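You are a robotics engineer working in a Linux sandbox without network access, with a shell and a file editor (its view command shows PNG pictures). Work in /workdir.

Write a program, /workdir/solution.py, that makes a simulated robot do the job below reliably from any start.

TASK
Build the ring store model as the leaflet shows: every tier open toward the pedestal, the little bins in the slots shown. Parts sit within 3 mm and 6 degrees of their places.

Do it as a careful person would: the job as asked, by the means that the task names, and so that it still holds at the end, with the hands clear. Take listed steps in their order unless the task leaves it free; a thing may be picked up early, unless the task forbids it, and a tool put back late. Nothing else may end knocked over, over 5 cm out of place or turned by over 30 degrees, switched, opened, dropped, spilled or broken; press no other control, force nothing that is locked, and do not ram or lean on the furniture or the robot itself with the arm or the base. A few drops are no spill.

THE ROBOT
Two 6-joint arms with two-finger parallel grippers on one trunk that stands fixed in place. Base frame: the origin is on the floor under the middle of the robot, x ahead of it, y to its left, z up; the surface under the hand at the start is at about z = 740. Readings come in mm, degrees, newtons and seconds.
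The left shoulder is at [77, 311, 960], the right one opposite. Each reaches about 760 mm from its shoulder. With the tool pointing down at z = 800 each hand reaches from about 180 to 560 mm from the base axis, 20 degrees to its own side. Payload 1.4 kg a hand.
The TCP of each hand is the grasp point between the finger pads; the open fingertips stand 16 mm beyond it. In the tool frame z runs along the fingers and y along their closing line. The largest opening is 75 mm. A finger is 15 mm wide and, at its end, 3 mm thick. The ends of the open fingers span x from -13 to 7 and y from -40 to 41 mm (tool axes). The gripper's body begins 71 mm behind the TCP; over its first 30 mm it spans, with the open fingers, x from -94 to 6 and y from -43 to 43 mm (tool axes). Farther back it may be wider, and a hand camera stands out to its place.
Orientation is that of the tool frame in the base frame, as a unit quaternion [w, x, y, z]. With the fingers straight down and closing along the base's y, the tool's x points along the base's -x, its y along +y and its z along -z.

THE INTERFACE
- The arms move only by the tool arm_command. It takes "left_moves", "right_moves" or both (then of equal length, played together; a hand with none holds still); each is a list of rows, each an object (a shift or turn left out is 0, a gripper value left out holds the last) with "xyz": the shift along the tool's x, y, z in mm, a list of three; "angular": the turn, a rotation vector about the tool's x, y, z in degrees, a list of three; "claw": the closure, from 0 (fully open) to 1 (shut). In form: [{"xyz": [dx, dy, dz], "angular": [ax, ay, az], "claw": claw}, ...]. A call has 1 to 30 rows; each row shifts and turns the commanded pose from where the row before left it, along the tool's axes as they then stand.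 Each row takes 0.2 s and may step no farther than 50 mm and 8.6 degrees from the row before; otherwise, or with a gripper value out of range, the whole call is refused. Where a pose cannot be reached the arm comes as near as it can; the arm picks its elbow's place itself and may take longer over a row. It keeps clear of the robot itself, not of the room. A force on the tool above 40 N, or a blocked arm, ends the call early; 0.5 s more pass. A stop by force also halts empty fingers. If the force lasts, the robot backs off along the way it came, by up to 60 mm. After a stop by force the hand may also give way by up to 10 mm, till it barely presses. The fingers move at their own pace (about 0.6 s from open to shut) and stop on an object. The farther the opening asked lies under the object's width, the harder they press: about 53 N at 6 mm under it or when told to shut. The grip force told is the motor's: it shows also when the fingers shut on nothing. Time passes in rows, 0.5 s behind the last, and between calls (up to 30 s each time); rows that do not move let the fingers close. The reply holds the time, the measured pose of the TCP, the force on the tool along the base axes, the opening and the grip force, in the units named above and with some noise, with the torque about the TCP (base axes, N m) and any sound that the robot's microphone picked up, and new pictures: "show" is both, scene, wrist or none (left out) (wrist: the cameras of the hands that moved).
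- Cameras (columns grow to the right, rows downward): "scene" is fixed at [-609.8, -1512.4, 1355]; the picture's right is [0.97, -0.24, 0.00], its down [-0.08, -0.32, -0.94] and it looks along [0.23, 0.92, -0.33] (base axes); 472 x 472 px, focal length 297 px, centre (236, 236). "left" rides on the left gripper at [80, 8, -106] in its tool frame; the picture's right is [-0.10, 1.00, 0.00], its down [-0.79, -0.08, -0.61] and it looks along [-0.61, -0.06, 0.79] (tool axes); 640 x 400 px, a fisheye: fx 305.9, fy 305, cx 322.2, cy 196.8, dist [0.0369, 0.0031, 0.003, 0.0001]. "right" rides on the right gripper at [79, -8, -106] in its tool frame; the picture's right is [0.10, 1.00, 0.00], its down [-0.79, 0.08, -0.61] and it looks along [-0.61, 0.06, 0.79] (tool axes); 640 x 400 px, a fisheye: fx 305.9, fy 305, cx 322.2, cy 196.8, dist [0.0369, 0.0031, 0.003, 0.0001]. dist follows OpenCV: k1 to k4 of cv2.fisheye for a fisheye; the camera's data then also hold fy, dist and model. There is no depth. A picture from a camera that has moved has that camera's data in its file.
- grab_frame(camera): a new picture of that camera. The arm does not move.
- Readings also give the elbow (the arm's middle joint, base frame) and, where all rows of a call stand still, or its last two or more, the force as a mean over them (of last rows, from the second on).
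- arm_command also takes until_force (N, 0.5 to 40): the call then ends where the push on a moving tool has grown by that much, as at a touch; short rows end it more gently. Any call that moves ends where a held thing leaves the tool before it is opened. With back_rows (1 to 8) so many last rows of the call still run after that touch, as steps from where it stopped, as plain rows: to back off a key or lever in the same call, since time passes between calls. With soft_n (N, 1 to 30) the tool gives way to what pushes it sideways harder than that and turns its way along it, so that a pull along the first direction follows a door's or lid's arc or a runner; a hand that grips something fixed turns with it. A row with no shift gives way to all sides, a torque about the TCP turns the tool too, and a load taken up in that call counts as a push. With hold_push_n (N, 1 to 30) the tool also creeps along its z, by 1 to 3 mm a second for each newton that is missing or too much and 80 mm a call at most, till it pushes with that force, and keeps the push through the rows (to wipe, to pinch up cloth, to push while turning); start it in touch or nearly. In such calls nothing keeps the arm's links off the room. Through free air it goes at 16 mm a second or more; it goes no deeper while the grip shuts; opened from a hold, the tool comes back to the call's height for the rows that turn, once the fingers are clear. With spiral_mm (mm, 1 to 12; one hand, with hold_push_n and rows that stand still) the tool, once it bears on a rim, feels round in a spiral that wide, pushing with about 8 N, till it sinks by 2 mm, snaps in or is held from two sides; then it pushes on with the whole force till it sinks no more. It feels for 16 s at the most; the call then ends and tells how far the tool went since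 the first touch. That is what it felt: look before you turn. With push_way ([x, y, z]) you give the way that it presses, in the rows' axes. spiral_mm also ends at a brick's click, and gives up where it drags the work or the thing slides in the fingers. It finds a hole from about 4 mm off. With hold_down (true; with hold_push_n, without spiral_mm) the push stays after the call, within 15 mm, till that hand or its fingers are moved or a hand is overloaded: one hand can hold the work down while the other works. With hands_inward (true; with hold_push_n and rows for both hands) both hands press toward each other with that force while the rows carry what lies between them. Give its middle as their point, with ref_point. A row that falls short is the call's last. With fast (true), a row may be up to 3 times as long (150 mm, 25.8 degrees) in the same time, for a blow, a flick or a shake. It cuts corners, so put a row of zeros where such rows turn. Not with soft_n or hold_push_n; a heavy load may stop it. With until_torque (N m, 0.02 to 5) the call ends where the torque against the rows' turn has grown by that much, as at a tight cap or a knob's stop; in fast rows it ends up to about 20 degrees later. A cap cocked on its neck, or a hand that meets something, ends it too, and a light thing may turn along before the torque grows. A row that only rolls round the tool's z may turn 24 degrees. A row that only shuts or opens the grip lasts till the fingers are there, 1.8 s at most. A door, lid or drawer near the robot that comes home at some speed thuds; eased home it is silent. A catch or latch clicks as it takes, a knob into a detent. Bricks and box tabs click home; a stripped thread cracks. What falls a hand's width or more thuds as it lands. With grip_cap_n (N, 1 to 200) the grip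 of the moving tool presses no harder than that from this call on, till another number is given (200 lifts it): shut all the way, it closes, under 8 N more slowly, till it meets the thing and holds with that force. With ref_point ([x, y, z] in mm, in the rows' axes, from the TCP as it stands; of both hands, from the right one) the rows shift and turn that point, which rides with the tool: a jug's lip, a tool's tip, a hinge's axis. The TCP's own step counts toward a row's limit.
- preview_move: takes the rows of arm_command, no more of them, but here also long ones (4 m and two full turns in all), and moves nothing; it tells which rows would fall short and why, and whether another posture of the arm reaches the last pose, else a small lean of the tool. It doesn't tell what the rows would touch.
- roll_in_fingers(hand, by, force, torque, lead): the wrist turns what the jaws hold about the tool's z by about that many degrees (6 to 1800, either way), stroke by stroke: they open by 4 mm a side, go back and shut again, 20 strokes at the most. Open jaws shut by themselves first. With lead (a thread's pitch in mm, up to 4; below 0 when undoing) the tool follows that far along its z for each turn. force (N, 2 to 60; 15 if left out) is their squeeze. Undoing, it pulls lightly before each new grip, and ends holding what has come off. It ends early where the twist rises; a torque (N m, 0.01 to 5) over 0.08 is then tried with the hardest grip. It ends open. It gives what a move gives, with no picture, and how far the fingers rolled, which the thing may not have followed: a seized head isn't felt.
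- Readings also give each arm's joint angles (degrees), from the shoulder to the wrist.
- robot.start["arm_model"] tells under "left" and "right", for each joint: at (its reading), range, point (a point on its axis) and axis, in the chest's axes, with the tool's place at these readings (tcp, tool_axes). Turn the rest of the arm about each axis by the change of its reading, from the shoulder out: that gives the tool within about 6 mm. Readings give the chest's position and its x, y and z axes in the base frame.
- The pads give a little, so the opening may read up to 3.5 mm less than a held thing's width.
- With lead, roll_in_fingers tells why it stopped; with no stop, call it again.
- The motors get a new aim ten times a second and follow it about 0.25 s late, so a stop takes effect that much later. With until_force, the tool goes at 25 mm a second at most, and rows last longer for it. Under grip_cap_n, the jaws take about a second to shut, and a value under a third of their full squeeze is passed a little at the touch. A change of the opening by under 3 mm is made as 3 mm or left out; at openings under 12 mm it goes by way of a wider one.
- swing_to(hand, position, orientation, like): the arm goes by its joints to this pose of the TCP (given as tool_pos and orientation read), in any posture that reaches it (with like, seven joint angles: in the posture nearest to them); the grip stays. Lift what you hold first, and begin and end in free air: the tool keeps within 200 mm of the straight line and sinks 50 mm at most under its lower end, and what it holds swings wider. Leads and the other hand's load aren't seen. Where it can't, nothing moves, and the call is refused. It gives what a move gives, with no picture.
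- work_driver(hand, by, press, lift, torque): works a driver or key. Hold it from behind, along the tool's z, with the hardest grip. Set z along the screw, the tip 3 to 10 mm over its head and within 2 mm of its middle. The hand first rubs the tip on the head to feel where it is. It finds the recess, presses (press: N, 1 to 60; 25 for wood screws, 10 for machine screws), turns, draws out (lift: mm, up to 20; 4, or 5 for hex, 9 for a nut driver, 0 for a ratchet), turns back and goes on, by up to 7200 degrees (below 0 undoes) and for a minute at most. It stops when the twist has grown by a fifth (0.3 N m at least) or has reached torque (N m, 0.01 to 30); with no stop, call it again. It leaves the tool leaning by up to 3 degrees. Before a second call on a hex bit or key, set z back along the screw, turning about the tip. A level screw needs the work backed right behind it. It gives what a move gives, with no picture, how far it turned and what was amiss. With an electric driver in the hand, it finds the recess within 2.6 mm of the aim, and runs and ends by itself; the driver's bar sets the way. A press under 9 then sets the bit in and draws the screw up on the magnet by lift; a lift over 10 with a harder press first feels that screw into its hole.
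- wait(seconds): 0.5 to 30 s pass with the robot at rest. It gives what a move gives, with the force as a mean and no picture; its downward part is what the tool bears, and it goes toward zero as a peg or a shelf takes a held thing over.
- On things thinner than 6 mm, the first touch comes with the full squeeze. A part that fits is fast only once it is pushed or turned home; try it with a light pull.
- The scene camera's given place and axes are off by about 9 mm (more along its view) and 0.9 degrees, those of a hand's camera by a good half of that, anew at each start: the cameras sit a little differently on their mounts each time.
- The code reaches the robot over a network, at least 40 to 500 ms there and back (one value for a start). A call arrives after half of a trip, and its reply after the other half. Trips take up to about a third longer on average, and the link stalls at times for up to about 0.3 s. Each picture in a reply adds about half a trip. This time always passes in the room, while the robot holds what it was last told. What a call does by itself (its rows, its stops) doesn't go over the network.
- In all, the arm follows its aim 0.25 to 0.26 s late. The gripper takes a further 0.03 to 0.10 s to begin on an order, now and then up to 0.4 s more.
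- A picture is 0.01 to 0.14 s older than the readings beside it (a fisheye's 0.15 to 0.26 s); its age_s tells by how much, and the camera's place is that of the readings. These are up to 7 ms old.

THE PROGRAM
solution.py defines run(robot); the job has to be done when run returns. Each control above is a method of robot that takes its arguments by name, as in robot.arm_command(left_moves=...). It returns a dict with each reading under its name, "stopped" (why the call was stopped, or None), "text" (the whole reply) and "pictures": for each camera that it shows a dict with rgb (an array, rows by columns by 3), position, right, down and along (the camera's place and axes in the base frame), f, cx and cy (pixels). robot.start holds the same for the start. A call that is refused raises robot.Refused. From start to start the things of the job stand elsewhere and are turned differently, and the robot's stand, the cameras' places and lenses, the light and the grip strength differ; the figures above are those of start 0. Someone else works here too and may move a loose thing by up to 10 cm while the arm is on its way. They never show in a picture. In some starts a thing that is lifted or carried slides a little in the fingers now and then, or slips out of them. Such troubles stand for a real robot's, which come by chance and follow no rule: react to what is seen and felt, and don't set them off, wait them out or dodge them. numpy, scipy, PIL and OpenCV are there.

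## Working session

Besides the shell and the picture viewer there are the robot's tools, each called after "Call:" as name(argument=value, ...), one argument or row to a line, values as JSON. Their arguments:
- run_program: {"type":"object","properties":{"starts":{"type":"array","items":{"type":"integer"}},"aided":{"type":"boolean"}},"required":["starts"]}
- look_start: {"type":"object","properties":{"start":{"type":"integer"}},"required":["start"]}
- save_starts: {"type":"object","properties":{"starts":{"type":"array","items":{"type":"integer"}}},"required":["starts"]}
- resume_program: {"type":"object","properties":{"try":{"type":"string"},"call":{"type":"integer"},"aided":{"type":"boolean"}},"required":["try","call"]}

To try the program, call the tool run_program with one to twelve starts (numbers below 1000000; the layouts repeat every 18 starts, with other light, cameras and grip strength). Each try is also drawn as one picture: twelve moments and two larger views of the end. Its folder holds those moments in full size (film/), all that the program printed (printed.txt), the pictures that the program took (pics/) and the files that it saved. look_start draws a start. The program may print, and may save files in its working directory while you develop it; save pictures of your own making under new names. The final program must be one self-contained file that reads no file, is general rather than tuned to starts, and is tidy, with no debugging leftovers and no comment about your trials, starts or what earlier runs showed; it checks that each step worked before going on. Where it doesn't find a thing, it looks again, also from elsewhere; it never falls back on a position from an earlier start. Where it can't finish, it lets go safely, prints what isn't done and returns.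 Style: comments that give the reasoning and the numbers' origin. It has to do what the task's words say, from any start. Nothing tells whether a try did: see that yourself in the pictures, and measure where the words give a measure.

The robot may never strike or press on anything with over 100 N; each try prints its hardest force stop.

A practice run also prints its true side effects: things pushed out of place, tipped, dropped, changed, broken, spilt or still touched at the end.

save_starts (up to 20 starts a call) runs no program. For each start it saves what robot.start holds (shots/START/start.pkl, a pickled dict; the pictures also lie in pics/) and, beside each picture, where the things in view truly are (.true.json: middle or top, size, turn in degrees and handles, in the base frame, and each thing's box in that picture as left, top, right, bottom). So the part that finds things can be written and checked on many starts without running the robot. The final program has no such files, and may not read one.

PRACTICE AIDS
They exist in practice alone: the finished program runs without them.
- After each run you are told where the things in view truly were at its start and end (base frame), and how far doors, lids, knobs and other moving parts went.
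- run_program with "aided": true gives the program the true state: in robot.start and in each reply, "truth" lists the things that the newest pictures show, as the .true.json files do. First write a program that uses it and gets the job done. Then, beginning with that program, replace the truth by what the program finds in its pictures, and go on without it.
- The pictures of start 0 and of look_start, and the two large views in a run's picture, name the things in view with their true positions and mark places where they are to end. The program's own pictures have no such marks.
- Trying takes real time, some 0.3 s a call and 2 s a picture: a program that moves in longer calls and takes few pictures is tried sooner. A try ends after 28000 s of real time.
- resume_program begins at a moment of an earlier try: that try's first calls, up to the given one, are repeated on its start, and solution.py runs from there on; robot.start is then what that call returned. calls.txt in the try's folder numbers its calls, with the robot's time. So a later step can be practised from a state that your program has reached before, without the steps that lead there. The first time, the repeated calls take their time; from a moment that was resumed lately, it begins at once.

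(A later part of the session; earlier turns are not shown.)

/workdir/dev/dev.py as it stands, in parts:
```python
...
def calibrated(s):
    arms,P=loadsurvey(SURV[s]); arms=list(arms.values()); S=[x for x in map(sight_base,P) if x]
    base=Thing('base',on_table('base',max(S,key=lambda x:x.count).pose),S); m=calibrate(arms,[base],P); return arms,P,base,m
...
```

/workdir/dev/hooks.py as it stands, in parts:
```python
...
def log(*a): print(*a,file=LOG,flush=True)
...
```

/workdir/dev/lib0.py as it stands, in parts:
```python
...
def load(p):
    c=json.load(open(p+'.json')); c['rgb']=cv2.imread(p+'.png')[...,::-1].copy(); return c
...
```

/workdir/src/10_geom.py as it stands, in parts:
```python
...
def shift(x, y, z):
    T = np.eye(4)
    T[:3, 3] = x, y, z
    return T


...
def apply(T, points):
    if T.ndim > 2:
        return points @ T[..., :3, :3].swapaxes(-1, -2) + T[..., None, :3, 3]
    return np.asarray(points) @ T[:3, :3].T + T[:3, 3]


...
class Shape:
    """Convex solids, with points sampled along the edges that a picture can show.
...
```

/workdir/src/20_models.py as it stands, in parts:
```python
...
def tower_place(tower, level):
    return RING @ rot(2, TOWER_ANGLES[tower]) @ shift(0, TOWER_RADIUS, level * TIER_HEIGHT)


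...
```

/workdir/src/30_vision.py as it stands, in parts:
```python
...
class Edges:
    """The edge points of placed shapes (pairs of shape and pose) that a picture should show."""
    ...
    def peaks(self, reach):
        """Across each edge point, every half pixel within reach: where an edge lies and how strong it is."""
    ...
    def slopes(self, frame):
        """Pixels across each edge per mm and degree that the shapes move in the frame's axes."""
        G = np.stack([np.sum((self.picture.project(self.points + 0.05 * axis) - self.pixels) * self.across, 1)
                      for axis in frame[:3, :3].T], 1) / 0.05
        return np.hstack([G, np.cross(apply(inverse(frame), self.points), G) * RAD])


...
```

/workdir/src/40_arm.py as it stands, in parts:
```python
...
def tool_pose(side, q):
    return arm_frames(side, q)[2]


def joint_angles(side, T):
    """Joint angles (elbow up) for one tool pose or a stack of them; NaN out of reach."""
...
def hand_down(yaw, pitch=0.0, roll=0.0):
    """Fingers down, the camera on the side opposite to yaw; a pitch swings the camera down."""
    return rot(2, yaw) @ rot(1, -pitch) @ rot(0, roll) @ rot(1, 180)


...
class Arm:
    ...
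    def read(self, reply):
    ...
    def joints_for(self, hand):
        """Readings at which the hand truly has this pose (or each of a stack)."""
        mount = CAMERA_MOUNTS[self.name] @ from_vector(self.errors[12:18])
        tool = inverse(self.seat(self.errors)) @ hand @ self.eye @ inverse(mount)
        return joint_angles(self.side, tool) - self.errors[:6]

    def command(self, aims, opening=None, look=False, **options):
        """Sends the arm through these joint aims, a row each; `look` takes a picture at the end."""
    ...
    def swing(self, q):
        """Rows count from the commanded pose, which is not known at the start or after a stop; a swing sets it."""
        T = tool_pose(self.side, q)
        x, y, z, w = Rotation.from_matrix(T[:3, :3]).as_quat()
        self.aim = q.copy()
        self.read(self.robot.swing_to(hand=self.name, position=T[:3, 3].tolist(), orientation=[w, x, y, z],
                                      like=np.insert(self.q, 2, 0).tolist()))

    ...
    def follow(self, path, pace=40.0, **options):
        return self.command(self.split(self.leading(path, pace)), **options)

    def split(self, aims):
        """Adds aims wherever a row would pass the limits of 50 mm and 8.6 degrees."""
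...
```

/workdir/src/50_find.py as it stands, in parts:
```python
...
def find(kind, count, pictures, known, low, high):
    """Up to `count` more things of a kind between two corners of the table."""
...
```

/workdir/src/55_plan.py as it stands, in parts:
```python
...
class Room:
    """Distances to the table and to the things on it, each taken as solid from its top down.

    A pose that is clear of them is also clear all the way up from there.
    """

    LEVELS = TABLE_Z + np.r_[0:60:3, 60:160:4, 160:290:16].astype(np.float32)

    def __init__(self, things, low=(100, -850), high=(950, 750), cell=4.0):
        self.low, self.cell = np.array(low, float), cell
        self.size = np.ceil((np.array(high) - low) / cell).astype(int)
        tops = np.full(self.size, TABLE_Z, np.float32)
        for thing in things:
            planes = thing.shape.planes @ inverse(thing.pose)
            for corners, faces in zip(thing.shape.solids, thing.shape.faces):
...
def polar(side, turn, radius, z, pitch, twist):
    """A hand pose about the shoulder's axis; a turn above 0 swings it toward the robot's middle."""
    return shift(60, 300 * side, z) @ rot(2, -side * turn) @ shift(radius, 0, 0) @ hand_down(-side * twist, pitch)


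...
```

View /workdir/pics/a.png

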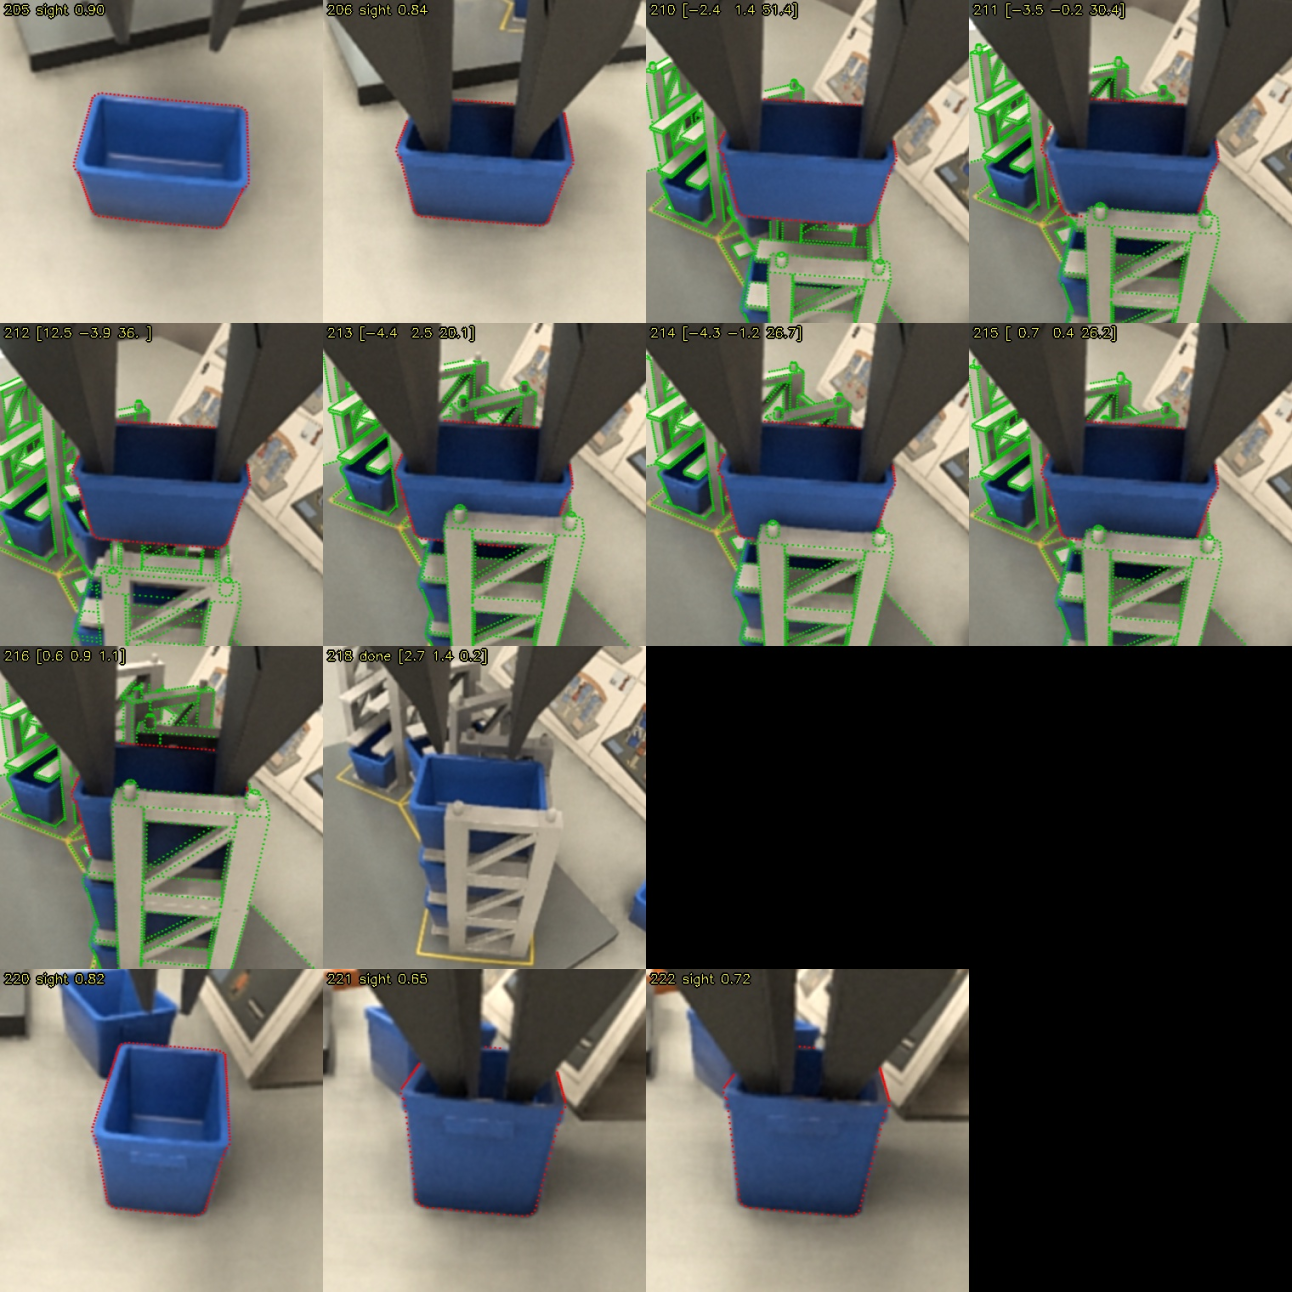

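```bash
cd /workdir && cat > solution.py <<'E'
exec(open('/workdir/dev/hooks.py').read())
def run(robot):
    a=Arm(robot,'left'); a.swing(a.joints_for(polar(1,*PARK)))
    G=shift(490,70,900)@hand_down(-55,10); q0=a.joints_for(G); way=np.array([1,1,1,-1,1,1.])
    a.follow([q0]); lag=lambda:((a.aim-a.q)*way)
    lead=way*FRICTION_LAG
    for name,prof in (('fast',[1,0]),('mid',[1,.66,.33,0]),('slow',list(np.linspace(1,0,10))),('ease',[1,.6,.35,.2,.1,.04,0])):
        for rep in range(3):
            a.command(a.split([q0-way*1.5-lead]*2+[q0-way*1.5*t+lead for t in prof]+[q0+lead]*2)); log(name,lag())
    q=a.q
    for k in range(3): a.command([a.aim]*5); log('wait',(a.q-q)*way); q=a.q
    for d in (.1,.1,.1,.1,.1,.1,.2,.2,.2,.2,.4,.4,.4):
        a.command([a.aim+way*d]); log('nudge',d,(a.q-q)*way,lag()); q=a.q
    for d in (-.3,)*9:
        a.command([a.aim+way*d]); log('back',d,(a.q-q)*way,lag()); q=a.q
E
```

```text
(no output)
```

Call:
run_program(
  starts=[3,11],
)

```text
start 3: the program ran to its end; ended at 77 s after 39 calls; force stops 0; side effects: none; picture: runs/022_start3/film.png
truly, at the start (base frame, mm): model base middle [445.0, -10.0, 751.0], turned -90.0 degrees; rack tier middle [274.0, 192.0, 762.0], turned -3.0 degrees; rack tier middle [277.0, 62.0, 762.0], turned -81.0 degrees; rack tier middle [289.0, 434.0, 762.0], turned 105.0 degrees; model bin middle [275.0, -49.0, 755.0], turned 60.0 degrees; model bin middle [598.0, -246.0, 755.0], turned -18.0 degrees; rack tier middle [305.0, 305.0, 762.0], turned 178.0 degrees; rack tier middle [365.0, 198.0, 762.0], turned 144.0 degrees; rack tier middle [372.0, 407.0, 762.0], turned -5.0 degrees; model bin middle [295.0, -347.0, 755.0], turned 83.0 degrees; model bin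 middle [441.0, -361.0, 755.0], turned 70.0 degrees; rack tier middle [685.0, 313.0, 762.0], turned 143.0 degrees; rack tier middle [467.0, 280.0, 762.0], turned 65.0 degrees; rack tier middle [471.0, 431.0, 762.0], turned 53.0 degrees; model bin middle [365.0, -230.0, 755.0], turned 61.0 degrees; model bin middle [595.0, -163.0, 755.0], turned -166.0 degrees
truly, at the end (base frame, mm): model base middle [445.0, -10.0, 751.0], turned -90.0 degrees; rack tier middle [274.0, 192.0, 762.0], turned -3.0 degrees; rack tier middle [277.0, 62.0, 762.0], turned -81.0 degrees; rack tier middle [289.0, 434.0, 762.0], turned 105.0 degrees; model bin middle [275.0, -49.0, 755.0], turned 60.0 degrees; model bin middle [598.0, -246.0, 755.0], turned -18.0 degrees; rack tier middle [305.0, 305.0, 762.0], turned 178.0 degrees; rack tier middle [365.0, 198.0, 762.0], turned 144.0 degrees; rack tier middle [372.0, 407.0, 762.0], turned -5.0 degrees; model bin middle [295.0, -347.0, 755.0], turned 83.0 degrees; model bin middle [441.0, -361.0, 755.0], turned 70.0 degrees; rack tier middle [467.0, 280.0, 762.0], turned 65.0 degrees; rack tier middle [471.0, 431.0, 762.0], turned 53.0 degrees; model bin middle [365.0, -230.0, 755.0], turned 61.0 degrees; model bin middle [595.0, -163.0, 755.0], turned -166.0 degrees; model bin middle [527.0, -383.0, 755.0], turned -92.0 degrees

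start 11: the program ran to its end; ended at 71 s after 39 calls; force stops 0; side effects: none; picture: runs/022_start11/film.png
truly, at the start (base frame, mm): model base middle [485.0, -112.0, 751.0], turned 80.0 degrees; rack tier middle [406.0, 95.0, 762.0], turned -96.0 degrees; rack tier middle [374.0, 177.0, 762.0], turned -103.0 degrees; rack tier middle [398.0, 262.0, 762.0], turned -102.0 degrees; model bin middle [411.0, -318.0, 755.0], turned -88.0 degrees; model bin middle [474.0, -588.0, 755.0], turned 23.0 degrees; rack tier middle [487.0, 117.0, 762.0], turned -89.0 degrees; rack tier middle [549.0, 261.0, 762.0], turned 97.0 degrees; rack tier middle [610.0, 362.0, 762.0], turned 76.0 degrees; model bin middle [693.0, -270.0, 755.0], turned -37.0 degrees; model bin middle [493.0, -442.0, 755.0], turned 12.0 degrees; rack tier middle [648.0, 98.0, 762.0], turned -78.0 degrees; rack tier middle [565.0, 183.0, 762.0], turned 3.0 degrees; rack tier middle [450.0, 383.0, 762.0], turned 141.0 degrees; model bin middle [665.0, -118.0, 755.0], turned 150.0 degrees; model bin middle [691.0, -402.0, 755.0], turned 108.0 degrees
truly, at the end (base frame, mm): model base middle [485.0, -112.0, 751.0], turned 80.0 degrees; rack tier middle [406.0, 95.0, 762.0], turned -96.0 degrees; rack tier middle [374.0, 177.0, 762.0], turned -103.0 degrees; rack tier middle [398.0, 262.0, 762.0], turned -102.0 degrees; model bin middle [411.0, -318.0, 755.0], turned -88.0 degrees; model bin middle [474.0, -588.0, 755.0], turned 23.0 degrees; rack tier middle [487.0, 117.0, 762.0], turned -89.0 degrees; rack tier middle [549.0, 261.0, 762.0], turned 97.0 degrees; rack tier middle [610.0, 362.0, 762.0], turned 76.0 degrees; model bin middle [693.0, -270.0, 755.0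], turned -37.0 degrees; model bin middle [493.0, -442.0, 755.0], turned 12.0 degrees; rack tier middle [648.0, 98.0, 762.0], turned -78.0 degrees; rack tier middle [565.0, 183.0, 762.0], turned 3.0 degrees; rack tier middle [450.0, 383.0, 762.0], turned 141.0 degrees; model bin middle [665.0, -118.0, 755.0], turned 150.0 degrees; model bin middle [691.0, -402.0, 755.0], turned 108.0 degrees
```

```bash
cd /workdir && paste runs/022_start3/log.txt runs/022_start11/log.txt | sed 's/  */ /g'
```

```text
fast [ 0.4 1.23 -1.33 -0.51 0.68 0.54]	fast [0.17 0.89 0.6 1.15 0.6 0.43]
fast [ 0.16 1.49 -0.47 -0.09 0.4 0.53]	fast [ 0.22 1.63 -0.56 0.01 0.68 0.64]
fast [ 0.41 2.03 -1.68 -0.55 0.58 0.63]	fast [0.33 1.09 1. 1.05 0.77 0.74]
mid [ 0.25 2.11 -0.86 -0.29 0.4 0.53]	mid [ 0.27 1.52 -1.06 -0.09 0.79 0.53]
mid [0.47 1.56 0.03 0.25 0.59 0.63]	mid [ 0.27 1.71 -0.06 0.3 0.49 0.43]
mid [0.3 1.39 0.42 0.42 0.48 0.54]	mid [ 0.28 2.09 -0.69 -0.16 0.49 0.43]
slow [ 0.37 0.74 -0.09 0.07 0.49 0.43]	slow [ 0.31 1.28 -0.97 -0.51 0.68 0.54]
slow [0.39 1.41 0.1 0.36 0.59 0.73]	slow [ 0.31 1.58 -1.27 -0.4 0.58 0.34]
slow [ 0.4 1.82 -1.77 -0.58 0.58 0.74]	slow [ 0.35 1.68 -1.02 -0.34 0.7 0.53]
ease [ 0.51 1.6 -1. -0.05 0.88 0.63]	ease [ 0.38 1.89 -1.17 -0.39 0.69 0.33]
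ease [ 0.35 1.65 -0.59 -0.33 0.4 0.53]	ease [ 0.4 2.28 -1.58 -0.39 0.78 0.64]
ease [ 0.45 1.99 -1.48 -0.78 0.7 0.53]	ease [ 0.41 1.8 -1.69 -0.76 0.68 0.63]
wait [ 0.03 0.02 0.02 -0.01 0.02 -0. ]	wait [ 0. 0.06 -0.1 -0.03 -0. 0. ]
wait [ 0.02 0.05 -0.01 -0.02 -0.01 0. ]	wait [ 0.01 0.01 -0. 0.01 -0. -0. ]
wait [ 0.01 -0.03 0.06 0.03 -0. -0. ]	wait [ 0.02 0. -0.01 0.01 -0.01 0. ]
nudge 0.1 [ 0. -0.04 0.23 0.21 -0. 0.1 ] [ 0.48 2.1 -1.68 -0.88 0.79 0.53]	nudge 0.1 [ 0. 0.06 -0.12 -0.03 -0. 0.09] [ 0.48 1.77 -1.36 -0.62 0.79 0.64]
nudge 0.1 [ 0.07 0.63 -0.36 -0.14 0.01 0. ] [ 0.51 1.57 -1.22 -0.64 0.88 0.63]	nudge 0.1 [ 0.14 -0.01 0.05 0.02 0.09 0.01] [ 0.44 1.89 -1.31 -0.54 0.8 0.73]
nudge 0.1 [ 0.12 0.04 -0.03 -0.01 0.29 0.2 ] [ 0.48 1.63 -1.09 -0.54 0.69 0.53]	nudge 0.1 [ 0.03 0.06 -0.06 0.05 0.03 -0.01] [ 0.51 1.93 -1.16 -0.49 0.88 0.84]
nudge 0.1 [ 0.25 -0.07 0.52 0.29 0.22 0.2 ] [ 0.33 1.8 -1.51 -0.73 0.57 0.43]	nudge 0.1 [0.22 0.01 0.03 0.07 0.29 0.3 ] [ 0.39 2.01 -1.08 -0.46 0.69 0.63]
nudge 0.1 [ 0.05 0.38 -0.44 -0.17 -0.02 0. ] [ 0.38 1.52 -0.98 -0.46 0.69 0.53]	nudge 0.1 [ 0.03 -0.01 0.07 0.04 0.09 0.1 ] [ 0.47 2.12 -1.05 -0.4 0.69 0.63]
nudge 0.1 [ 0.01 0.01 -0. 0.01 -0. -0. ] [ 0.47 1.61 -0.88 -0.37 0.79 0.63]	nudge 0.1 [0.16 0.04 0.31 0.32 0.01 0.2 ] [ 0.41 2.18 -1.26 -0.61 0.78 0.54]
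nudge 0.2 [0.12 0.01 0.39 0.22 0.09 0.2 ] [ 0.54 1.8 -1.07 -0.39 0.9 0.63]	nudge 0.2 [0.14 0.71 0.13 0.06 0.08 0.21] [ 0.46 1.68 -1.19 -0.48 0.9 0.53]
nudge 0.2 [ 0.17 0.07 -0.01 -0. 0.11 0.2 ] [ 0.58 1.93 -0.86 -0.19 0.99 0.63]	nudge 0.2 [ 0.15 0.08 -0.08 -0.04 0.02 0.2 ] [ 0.52 1.8 -0.91 -0.24 1.08 0.53]
nudge 0.2 [0.39 0.07 0.04 0.3 0.6 0.1 ] [ 0.39 2.06 -0.7 -0.28 0.59 0.73]	nudge 0.2 [ 0.31 0.11 -0.02 0.04 0.3 -0. ] [ 0.41 1.88 -0.69 -0.08 0.98 0.74]
nudge 0.2 [0.08 0.14 1.06 0.71 0.01 0.4 ] [ 0.51 2.12 -1.55 -0.8 0.78 0.54]	nudge 0.2 [0.23 0.08 0.38 0.31 0.29 0.4 ] [ 0.38 2. -0.87 -0.19 0.89 0.53]
nudge 0.4 [ 0.43 0.62 -0.15 -0.06 0.29 0.51] [ 0.48 1.9 -1.01 -0.34 0.89 0.43]	nudge 0.4 [0.5 0.2 0.33 0.45 0.7 0.5 ] [ 0.28 2.2 -0.81 -0.24 0.59 0.43]
nudge 0.4 [0.42 0.86 0.05 0.14 0.39 0.1 ] [ 0.46 1.44 -0.65 -0.08 0.9 0.73]	nudge 0.4 [0.3 0.4 0.67 0.64 0.2 0.2 ] [ 0.39 2.19 -1.08 -0.48 0.79 0.63]
nudge 0.4 [ 0.48 0.09 -0.03 0.07 0.7 0.5 ] [ 0.38 1.76 -0.23 0.26 0.59 0.63]	nudge 0.4 [ 0.46 0.61 -0.04 -0.03 0.28 0.4 ] [ 0.33 1.99 -0.64 -0.04 0.91 0.63]
back -0.3 [0. 0.04 0.04 0.04 0.1 0.1 ] [ 0.08 1.42 -0.56 -0.08 0.19 0.23]	back -0.3 [ 0. 0.31 -0.1 0. 0.03 0.09] [ 0.02 1.38 -0.84 -0.35 0.58 0.24]
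back -0.3 [-0.17 0.02 -0.07 -0.02 -0.08 -0.1 ] [-0.06 1.1 -0.79 -0.37 -0.03 0.04]	back -0.3 [-0.25 0.13 -0.35 -0.12 -0.12 0.01] [-0.03 0.95 -0.79 -0.53 0.39 -0.07]
back -0.3 [-0.12 -0.04 -0.02 -0.01 -0.13 0.01] [-0.24 0.84 -1.07 -0.66 -0.21 -0.27]	back -0.3 [-0.07 0.04 -0.18 -0.09 -0.01 -0.1 ] [-0.25 0.6 -0.9 -0.74 0.1 -0.27]
back -0.3 [-0.06 -0.05 -1.4 -0.66 -0.18 -0.11] [-0.48 0.58 0.03 -0.3 -0.32 -0.46]	back -0.3 [-0.03 -0.08 0.16 -0.23 0.01 -0.01] [-0.52 0.38 -1.37 -0.81 -0.21 -0.56]
back -0.3 [-0.33 -0.05 0. -0.14 -0.12 0.01] [-0.44 0.33 -0.27 -0.46 -0.5 -0.77]	back -0.3 [-0.33 -0.07 -1.31 -0.64 -0.09 -0.1 ] [-0.5 0.15 -0.36 -0.47 -0.42 -0.76]
back -0.3 [-0.29 -0.05 0.11 -0.27 -0.31 -0.4 ] [-0.46 0.08 -0.68 -0.49 -0.5 -0.67]	back -0.3 [-0.34 0.09 -0.17 -0.38 -0.09 -0.4 ] [-0.46 -0.23 -0.49 -0.39 -0.63 -0.66]
back -0.3 [-0.49 0.03 -0.19 -0.27 -0.47 -0.1 ] [-0.26 -0.25 -0.79 -0.52 -0.33 -0.87]	back -0.3 [-0.43 -0.09 0.76 0.19 -0.32 -0.29] [-0.33 -0.45 -1.55 -0.88 -0.61 -0.67]
back -0.3 [-0.2 -0.06 0.06 0.08 -0.3 -0.41] [-0.36 -0.49 -1.16 -0.9 -0.33 -0.76]	back -0.3 [-0.14 -0.05 -0. -0.06 -0.09 -0.41] [-0.49 -0.69 -1.84 -1.12 -0.82 -0.56]
back -0.3 [-0.25 -0.01 -0.28 -0.34 -0.12 -0.49] [-0.41 -0.78 -1.18 -0.87 -0.51 -0.57]	back -0.3 [-0.38 -0.02 -0.29 -0.13 -0.41 -0.1 ] [-0.41 -0.98 -1.86 -1.29 -0.71 -0.76]
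```

```bash
cd /workdir && cat > dev/nudge.py <<'E'
exec(open('/workdir/dev/dev.py').read())
import re
G=shift(490,70,900)@hand_down(-55,10); q0=joint_angles(1,G); way=np.array([1,1,1,-1,1,1.]); print(q0)
J=np.array([(tool_pose(1,q0+.01*e)[:3,3]-G[:3,3])/.01 for e in np.eye(6)]).T; R=rot(2,q0[0])[:3,:3]; J=R@J; print(J)
A=[open(f'runs/022_start{s}/log.txt').read().split('\n') for s in (3,11)]
for la,lb in zip(*A):
    if '[' not in la or 'wait' in la: continue
    print(la.split('[')[0],*[(J@(np.array(re.findall(r'\[(.*?)\]',l)[-1].split(),float)*way)).round(1) for l in (la,lb)])
E
python dev/nudge.py
```

```text
[ 28.89  56.31  38.77  75.92  85.62 -25.77]
[[ 0.11 -1.05 -3.6  -4.27 -0.02 -0.34]
 [-8.51  0.   -0.   -0.    2.92 -0.69]
 [ 0.   -8.16 -4.33  0.02  0.11  0.  ]]
fast  [ 1.2 -1.8 -4.2] [ 1.7  0.  -9.8]
fast  [ -0.4  -0.6 -10.1] [  0.1  -0.3 -10.8]
fast  [ 1.4 -2.2 -9.2] [ -0.5  -1.1 -13.2]
mid  [ -0.5  -1.3 -13.4] [ 1.7 -0.4 -7.7]
mid  [ -0.8  -2.7 -12.8] [ -0.4  -1.2 -13.6]
mid  [ -1.3  -1.5 -13.1] [ -0.5  -1.2 -14. ]
slow  [-0.3 -2.  -5.6] [-0.2 -1.  -6.2]
slow  [ -0.5  -2.1 -11.9] [ 1.1 -1.2 -7.3]
slow  [ 1.8 -2.2 -7.1] [ 0.3 -1.3 -9.2]
ease  [ 1.5 -2.2 -8.6] [  0.5  -1.4 -10.3]
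ease  [ -1.2  -2.2 -10.9] [  1.5  -1.6 -11.7]
ease  [-0.2 -2.2 -9.7] [ 0.8 -1.9 -7.3]
nudge 0.1  [-0.  -2.1 -9.8] [ 0.2 -2.2 -8.5]
nudge 0.1  [-0.2 -2.2 -7.4] [ 0.2 -1.9 -9.7]
nudge 0.1  [-0.2 -2.4 -8.5] [ -0.2  -2.4 -10.6]
nudge 0.1  [ 0.3 -1.4 -8.1] [ -0.4  -1.7 -11.6]
nudge 0.1  [-0.2 -1.6 -8.1] [ -0.3  -2.4 -12.7]
nudge 0.1  [-0.3 -2.1 -9.2] [ -0.5  -1.6 -12.2]
nudge 0.2  [  0.1  -2.4 -10. ] [ 0.3 -1.7 -8.5]
nudge 0.2  [  0.1  -2.5 -11.9] [  0.2  -1.6 -10.6]
nudge 0.2  [ -1.   -2.1 -13.7] [ -0.   -1.1 -12.2]
nudge 0.2  [ -0.2  -2.4 -10.5] [  0.1  -1.  -12.5]
nudge 0.4  [  0.1  -1.8 -11. ] [ -0.5  -1.  -14.4]
nudge 0.4  [ 0.3 -1.8 -8.8] [ -0.6  -1.4 -13.1]
nudge 0.4  [ -0.1  -1.9 -13.3] [ -0.1  -0.6 -13.4]
back -0.3  [ 0.1 -0.3 -9.1] [-0.   1.4 -7.6]
back -0.3  [ 0.1  0.4 -5.6] [-0.4  1.4 -4.3]
back -0.3  [ 0.2  1.6 -2.2] [-0.5  2.6 -1. ]
back -0.3  [-1.9  3.5 -4.9] [1.2 4.2 2.8]
back -0.3  [-1.1  2.8 -1.6] [-0.7  3.6  0.3]
back -0.3  [0.5 2.9 2.2] [0.5 2.5 3.9]
back -0.3  [1.2 1.8 5.4] [ 2.5  1.5 10.3]
back -0.3  [1.1 2.6 9. ] [ 2.7  2.2 13.5]
back -0.3  [ 1.5  2.4 11.4] [ 2.4  1.9 16. ]
```

```bash
cd /workdir && grep -l -i -E "place|goal|target" shots/*/pics/*.true.json start0/pics/*.json | head -3; cat > dev/rect2.py <<'E'
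exec(open('/workdir/dev/dev.py').read())
from scipy.optimize import minimize
k=4; xs,ys=np.meshgrid(np.arange(-150,150,1/k),np.arange(120,-120,-1/k))
def rect(f,c):
    j=json.load(open(f[:-3]+'json')); im=cv2.imread(f).astype(np.float32)
    K=np.array([[j['f'],0,j['cx']],[0,j['fy'],j['cy']],[0,0,1]]);D=np.array(j['dist'])
    n=cv2.fisheye.undistortPoints(np.array(c,float)[None],K,D)[0]
    H=cv2.getPerspectiveTransform(np.float32([[-140,110],[140,110],[140,-110],[-140,-110]]),np.float32(n))
    u=cv2.fisheye.distortPoints(cv2.perspectiveTransform(np.dstack([xs,ys]).reshape(1,-1,2),H),K,D).reshape(*xs.shape,2).astype(np.float32)
    return cv2.remap(im,u[...,0],u[...,1],cv2.INTER_CUBIC)
c=np.array([[534,119],[1073,168],[1042,607],[451,531]],float); px=np.array([639,399])-((c+.5)/4.5-.5+[150,230])
r=rect('runs/005_start3/pics/003_right.png',px)
def prof(T,x0,x1):
    y=np.arange(-48,34,.25); X,Y=np.meshgrid(np.linspace(x0,x1,15),y); P=apply(T,np.dstack([X,Y,0*X]))
    return y,cv2.remap(r,((P[...,0]+150)*k).astype(np.float32),((120-P[...,1])*k).astype(np.float32),cv2.INTER_LINEAR).mean(1)
def profx(T,y0,y1):
    x=np.arange(-40,40,.25); Y,X=np.meshgrid(np.linspace(y0,y1,15),x); P=apply(T,np.dstack([X,Y,0*X]))
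    return x,cv2.remap(r,((P[...,0]+150)*k).astype(np.float32),((120-P[...,1])*k).astype(np.float32),cv2.INTER_LINEAR).mean(1)
def cross(x,v): 
    v=v-(v.max()+np.percentile(v,20))/2; i=np.flatnonzero(v[:-1]*v[1:]<0); return (x[i]+.25*v[i]/(v[i]-v[i+1])).round(1)
for t in range(3):
    T=tower_place(t,0); y,p=prof(T,-10,10); x,q=profx(T,-25,5)
    print('tower',t,'blue y',cross(y,p[:,0]-p[:,2]),'blue x',cross(x,q[:,0]-q[:,2]),'beam',cross(y,p[:,2]-p[:,0]))
    g=p.sum(1); m=(y>-44)&(y<-31); print('   profile',dict(zip(y[m][::4],g[m][::4].round())).values())
    y2,a=prof(T,21,31); _,b=prof(T,-31,-21); Y=(a+b)@[-1.1,.7,.7]; w=(Y-np.median(Y)).clip(0)*(np.abs(y2+39.7)<4); print('   yellow',(w*y2).sum()/w.sum())
    y2,a=prof(T,23,26); _,b=prof(T,-26,-23); print('   white',cross(y2,(a+b)[:,0]))
    x,q=profx(T,-32,-26); m=(x>10)&(x<26); print('   side',((q.sum(1)+q.sum(1)[::-1])/2)[m][::4].round())
E
python dev/rect2.py | sed 's/np.float32//g'
cat > dev/ends.py <<'E'
import cv2,numpy as np
ims=[]
for f,c in (('015',(300,235)),('015',(420,262)),('015',(345,290)),('015',(140,220)),('016',(290,300)),('013',(350,320)),('013',(285,240)),('029',(340,215)),('026',(430,250)),('028',(460,290)),('020',(20,290)),('022',(100,215))):
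    im=cv2.rotate(cv2.imread(f'runs/005_start3/pics/{f}_right.png'),cv2.ROTATE_180); im=cv2.getRectSubPix(im,(110,110),c); ims.append(cv2.resize(np.clip(im*1.3,0,255).astype(np.uint8),(300,300),interpolation=cv2.INTER_CUBIC))
cv2.imwrite('pics/a.png',np.vstack([np.hstack(ims[i:i+4]) for i in (0,4,8)]))
E
python dev/ends.py
```

```text
tower 0 blue y [-34.5  11.2] blue x [-14.5  14.1] beam [13.2 28.7]
   profile dict_values([(169.0), (183.0), (197.0), (204.0), (197.0), (178.0), (154.0), (135.0), (129.0), (137.0), (158.0), (183.0), (204.0)])
   yellow nan
   white [-14.4  12.3]
   side [217. 206. 189. 166. 144. 129. 123. 121. 123. 129. 137. 150. 164. 173. 178. 178.]
tower 1 blue y [-33.9  11.7] blue x [-14.9  14.1] beam [13.7 29.3]
   profile dict_values([(187.0), (213.0), (236.0), (241.0), (225.0), (201.0), (177.0), (156.0), (145.0), (148.0), (168.0), (201.0), (231.0)])
   yellow nan
   white [-14.7  12. ]
   side [247. 240. 220. 186. 157. 146. 152. 160. 167. 176. 185. 194. 201. 202. 201. 200.]
tower 2 blue y [-34.1  11. ] blue x [-15.5  15.1] beam [12.8 29. ]
   profile dict_values([(184.0), (199.0), (218.0), (222.0), (204.0), (174.0), (147.0), (129.0), (128.0), (144.0), (175.0), (208.0), (233.0)])
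   yellow nan
   white [-14.7  11.5]
   side [243. 235. 217. 194. 172. 160. 160. 168. 174. 172. 173. 182. 192. 198. 200. 201.]/workdir/dev/rect2.py:25: RuntimeWarning: invalid value encountered in scalar divide
  y2,a=prof(T,21,31); _,b=prof(T,-31,-21); Y=(a+b)@[-1.1,.7,.7]; w=(Y-np.median(Y)).clip(0)*(np.abs(y2+39.7)<4); print('   yellow',(w*y2).sum()/w.sum())
```

View /workdir/pics/a.png

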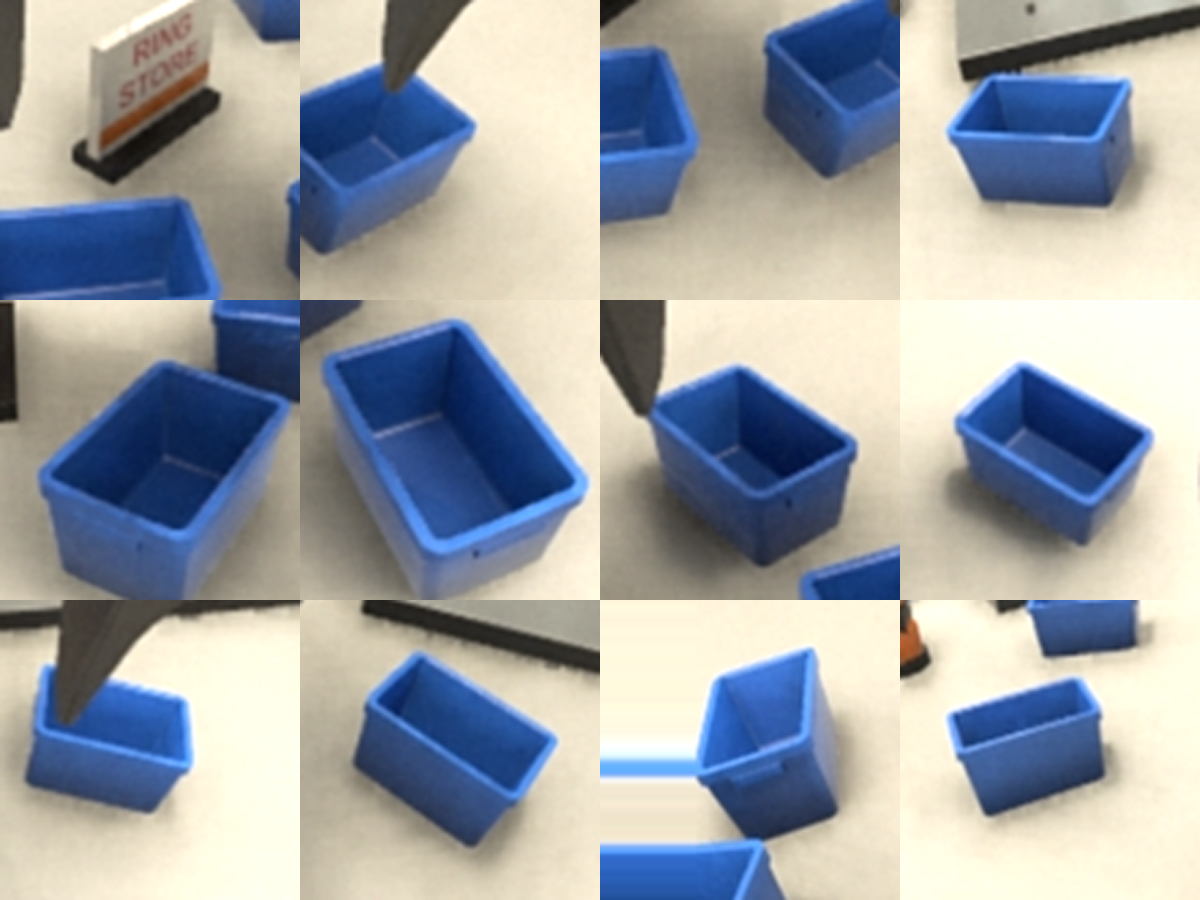

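```bash
cd /workdir && cat > dev/rim.py <<'E'
exec(open('/workdir/dev/dev.py').read())
for s in (2,0,11):
    arms,P,base,m=calibrated(s); f=find('bin',7,P,[base],(170,-760),(820,650)); R={0:[],1:[]}
    a,b=16.2,25.6
    sh=Shape(SHAPES['bin'].solids,[(STEP,[i*a,-22,30.2],[i*a,22,30.2],UP) for i in(-1,1)]+[(STEP,[-13,i*b,30.2],[13,i*b,30.2],UP) for i in(-1,1)],1.5,blue=True)
    for t in f:
        for x in t.sightings:
            if np.linalg.norm(x.seen[:3,3])>330: continue
            e=Edges(x.picture,[(sh,x.pose)]); w,v=e.peaks(2); L=apply(inverse(x.pose),e.points); G=e.slopes(x.pose)
            for i in np.flatnonzero(e.kinds==STEP):
                ax=int(abs(abs(L[i,1])-b)<.1)
                if v[i].max()>.5 and abs(G[i,ax])>.7: R[ax].append(abs(L[i,ax]+w[i,v[i].argmax()]/G[i,ax]))
    print(s,[np.percentile(R[k],[25,50,75]) for k in R])
E
python dev/rim.py; ls runs/021_start3/pics | sed -n '100,106p'
```

```text
2 [array([15.54, 15.72, 15.88]), array([25.01, 25.12, 25.25])]
0 [array([15.8 , 16.04, 16.24]), array([25.19, 25.58, 25.86])]
11 [array([15.28, 15.95, 16.24]), array([25.22, 25.4 , 25.71])]
091_right.png
093_right.json
093_right.png
096_right.json
096_right.png
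098_right.json
098_right.png
```

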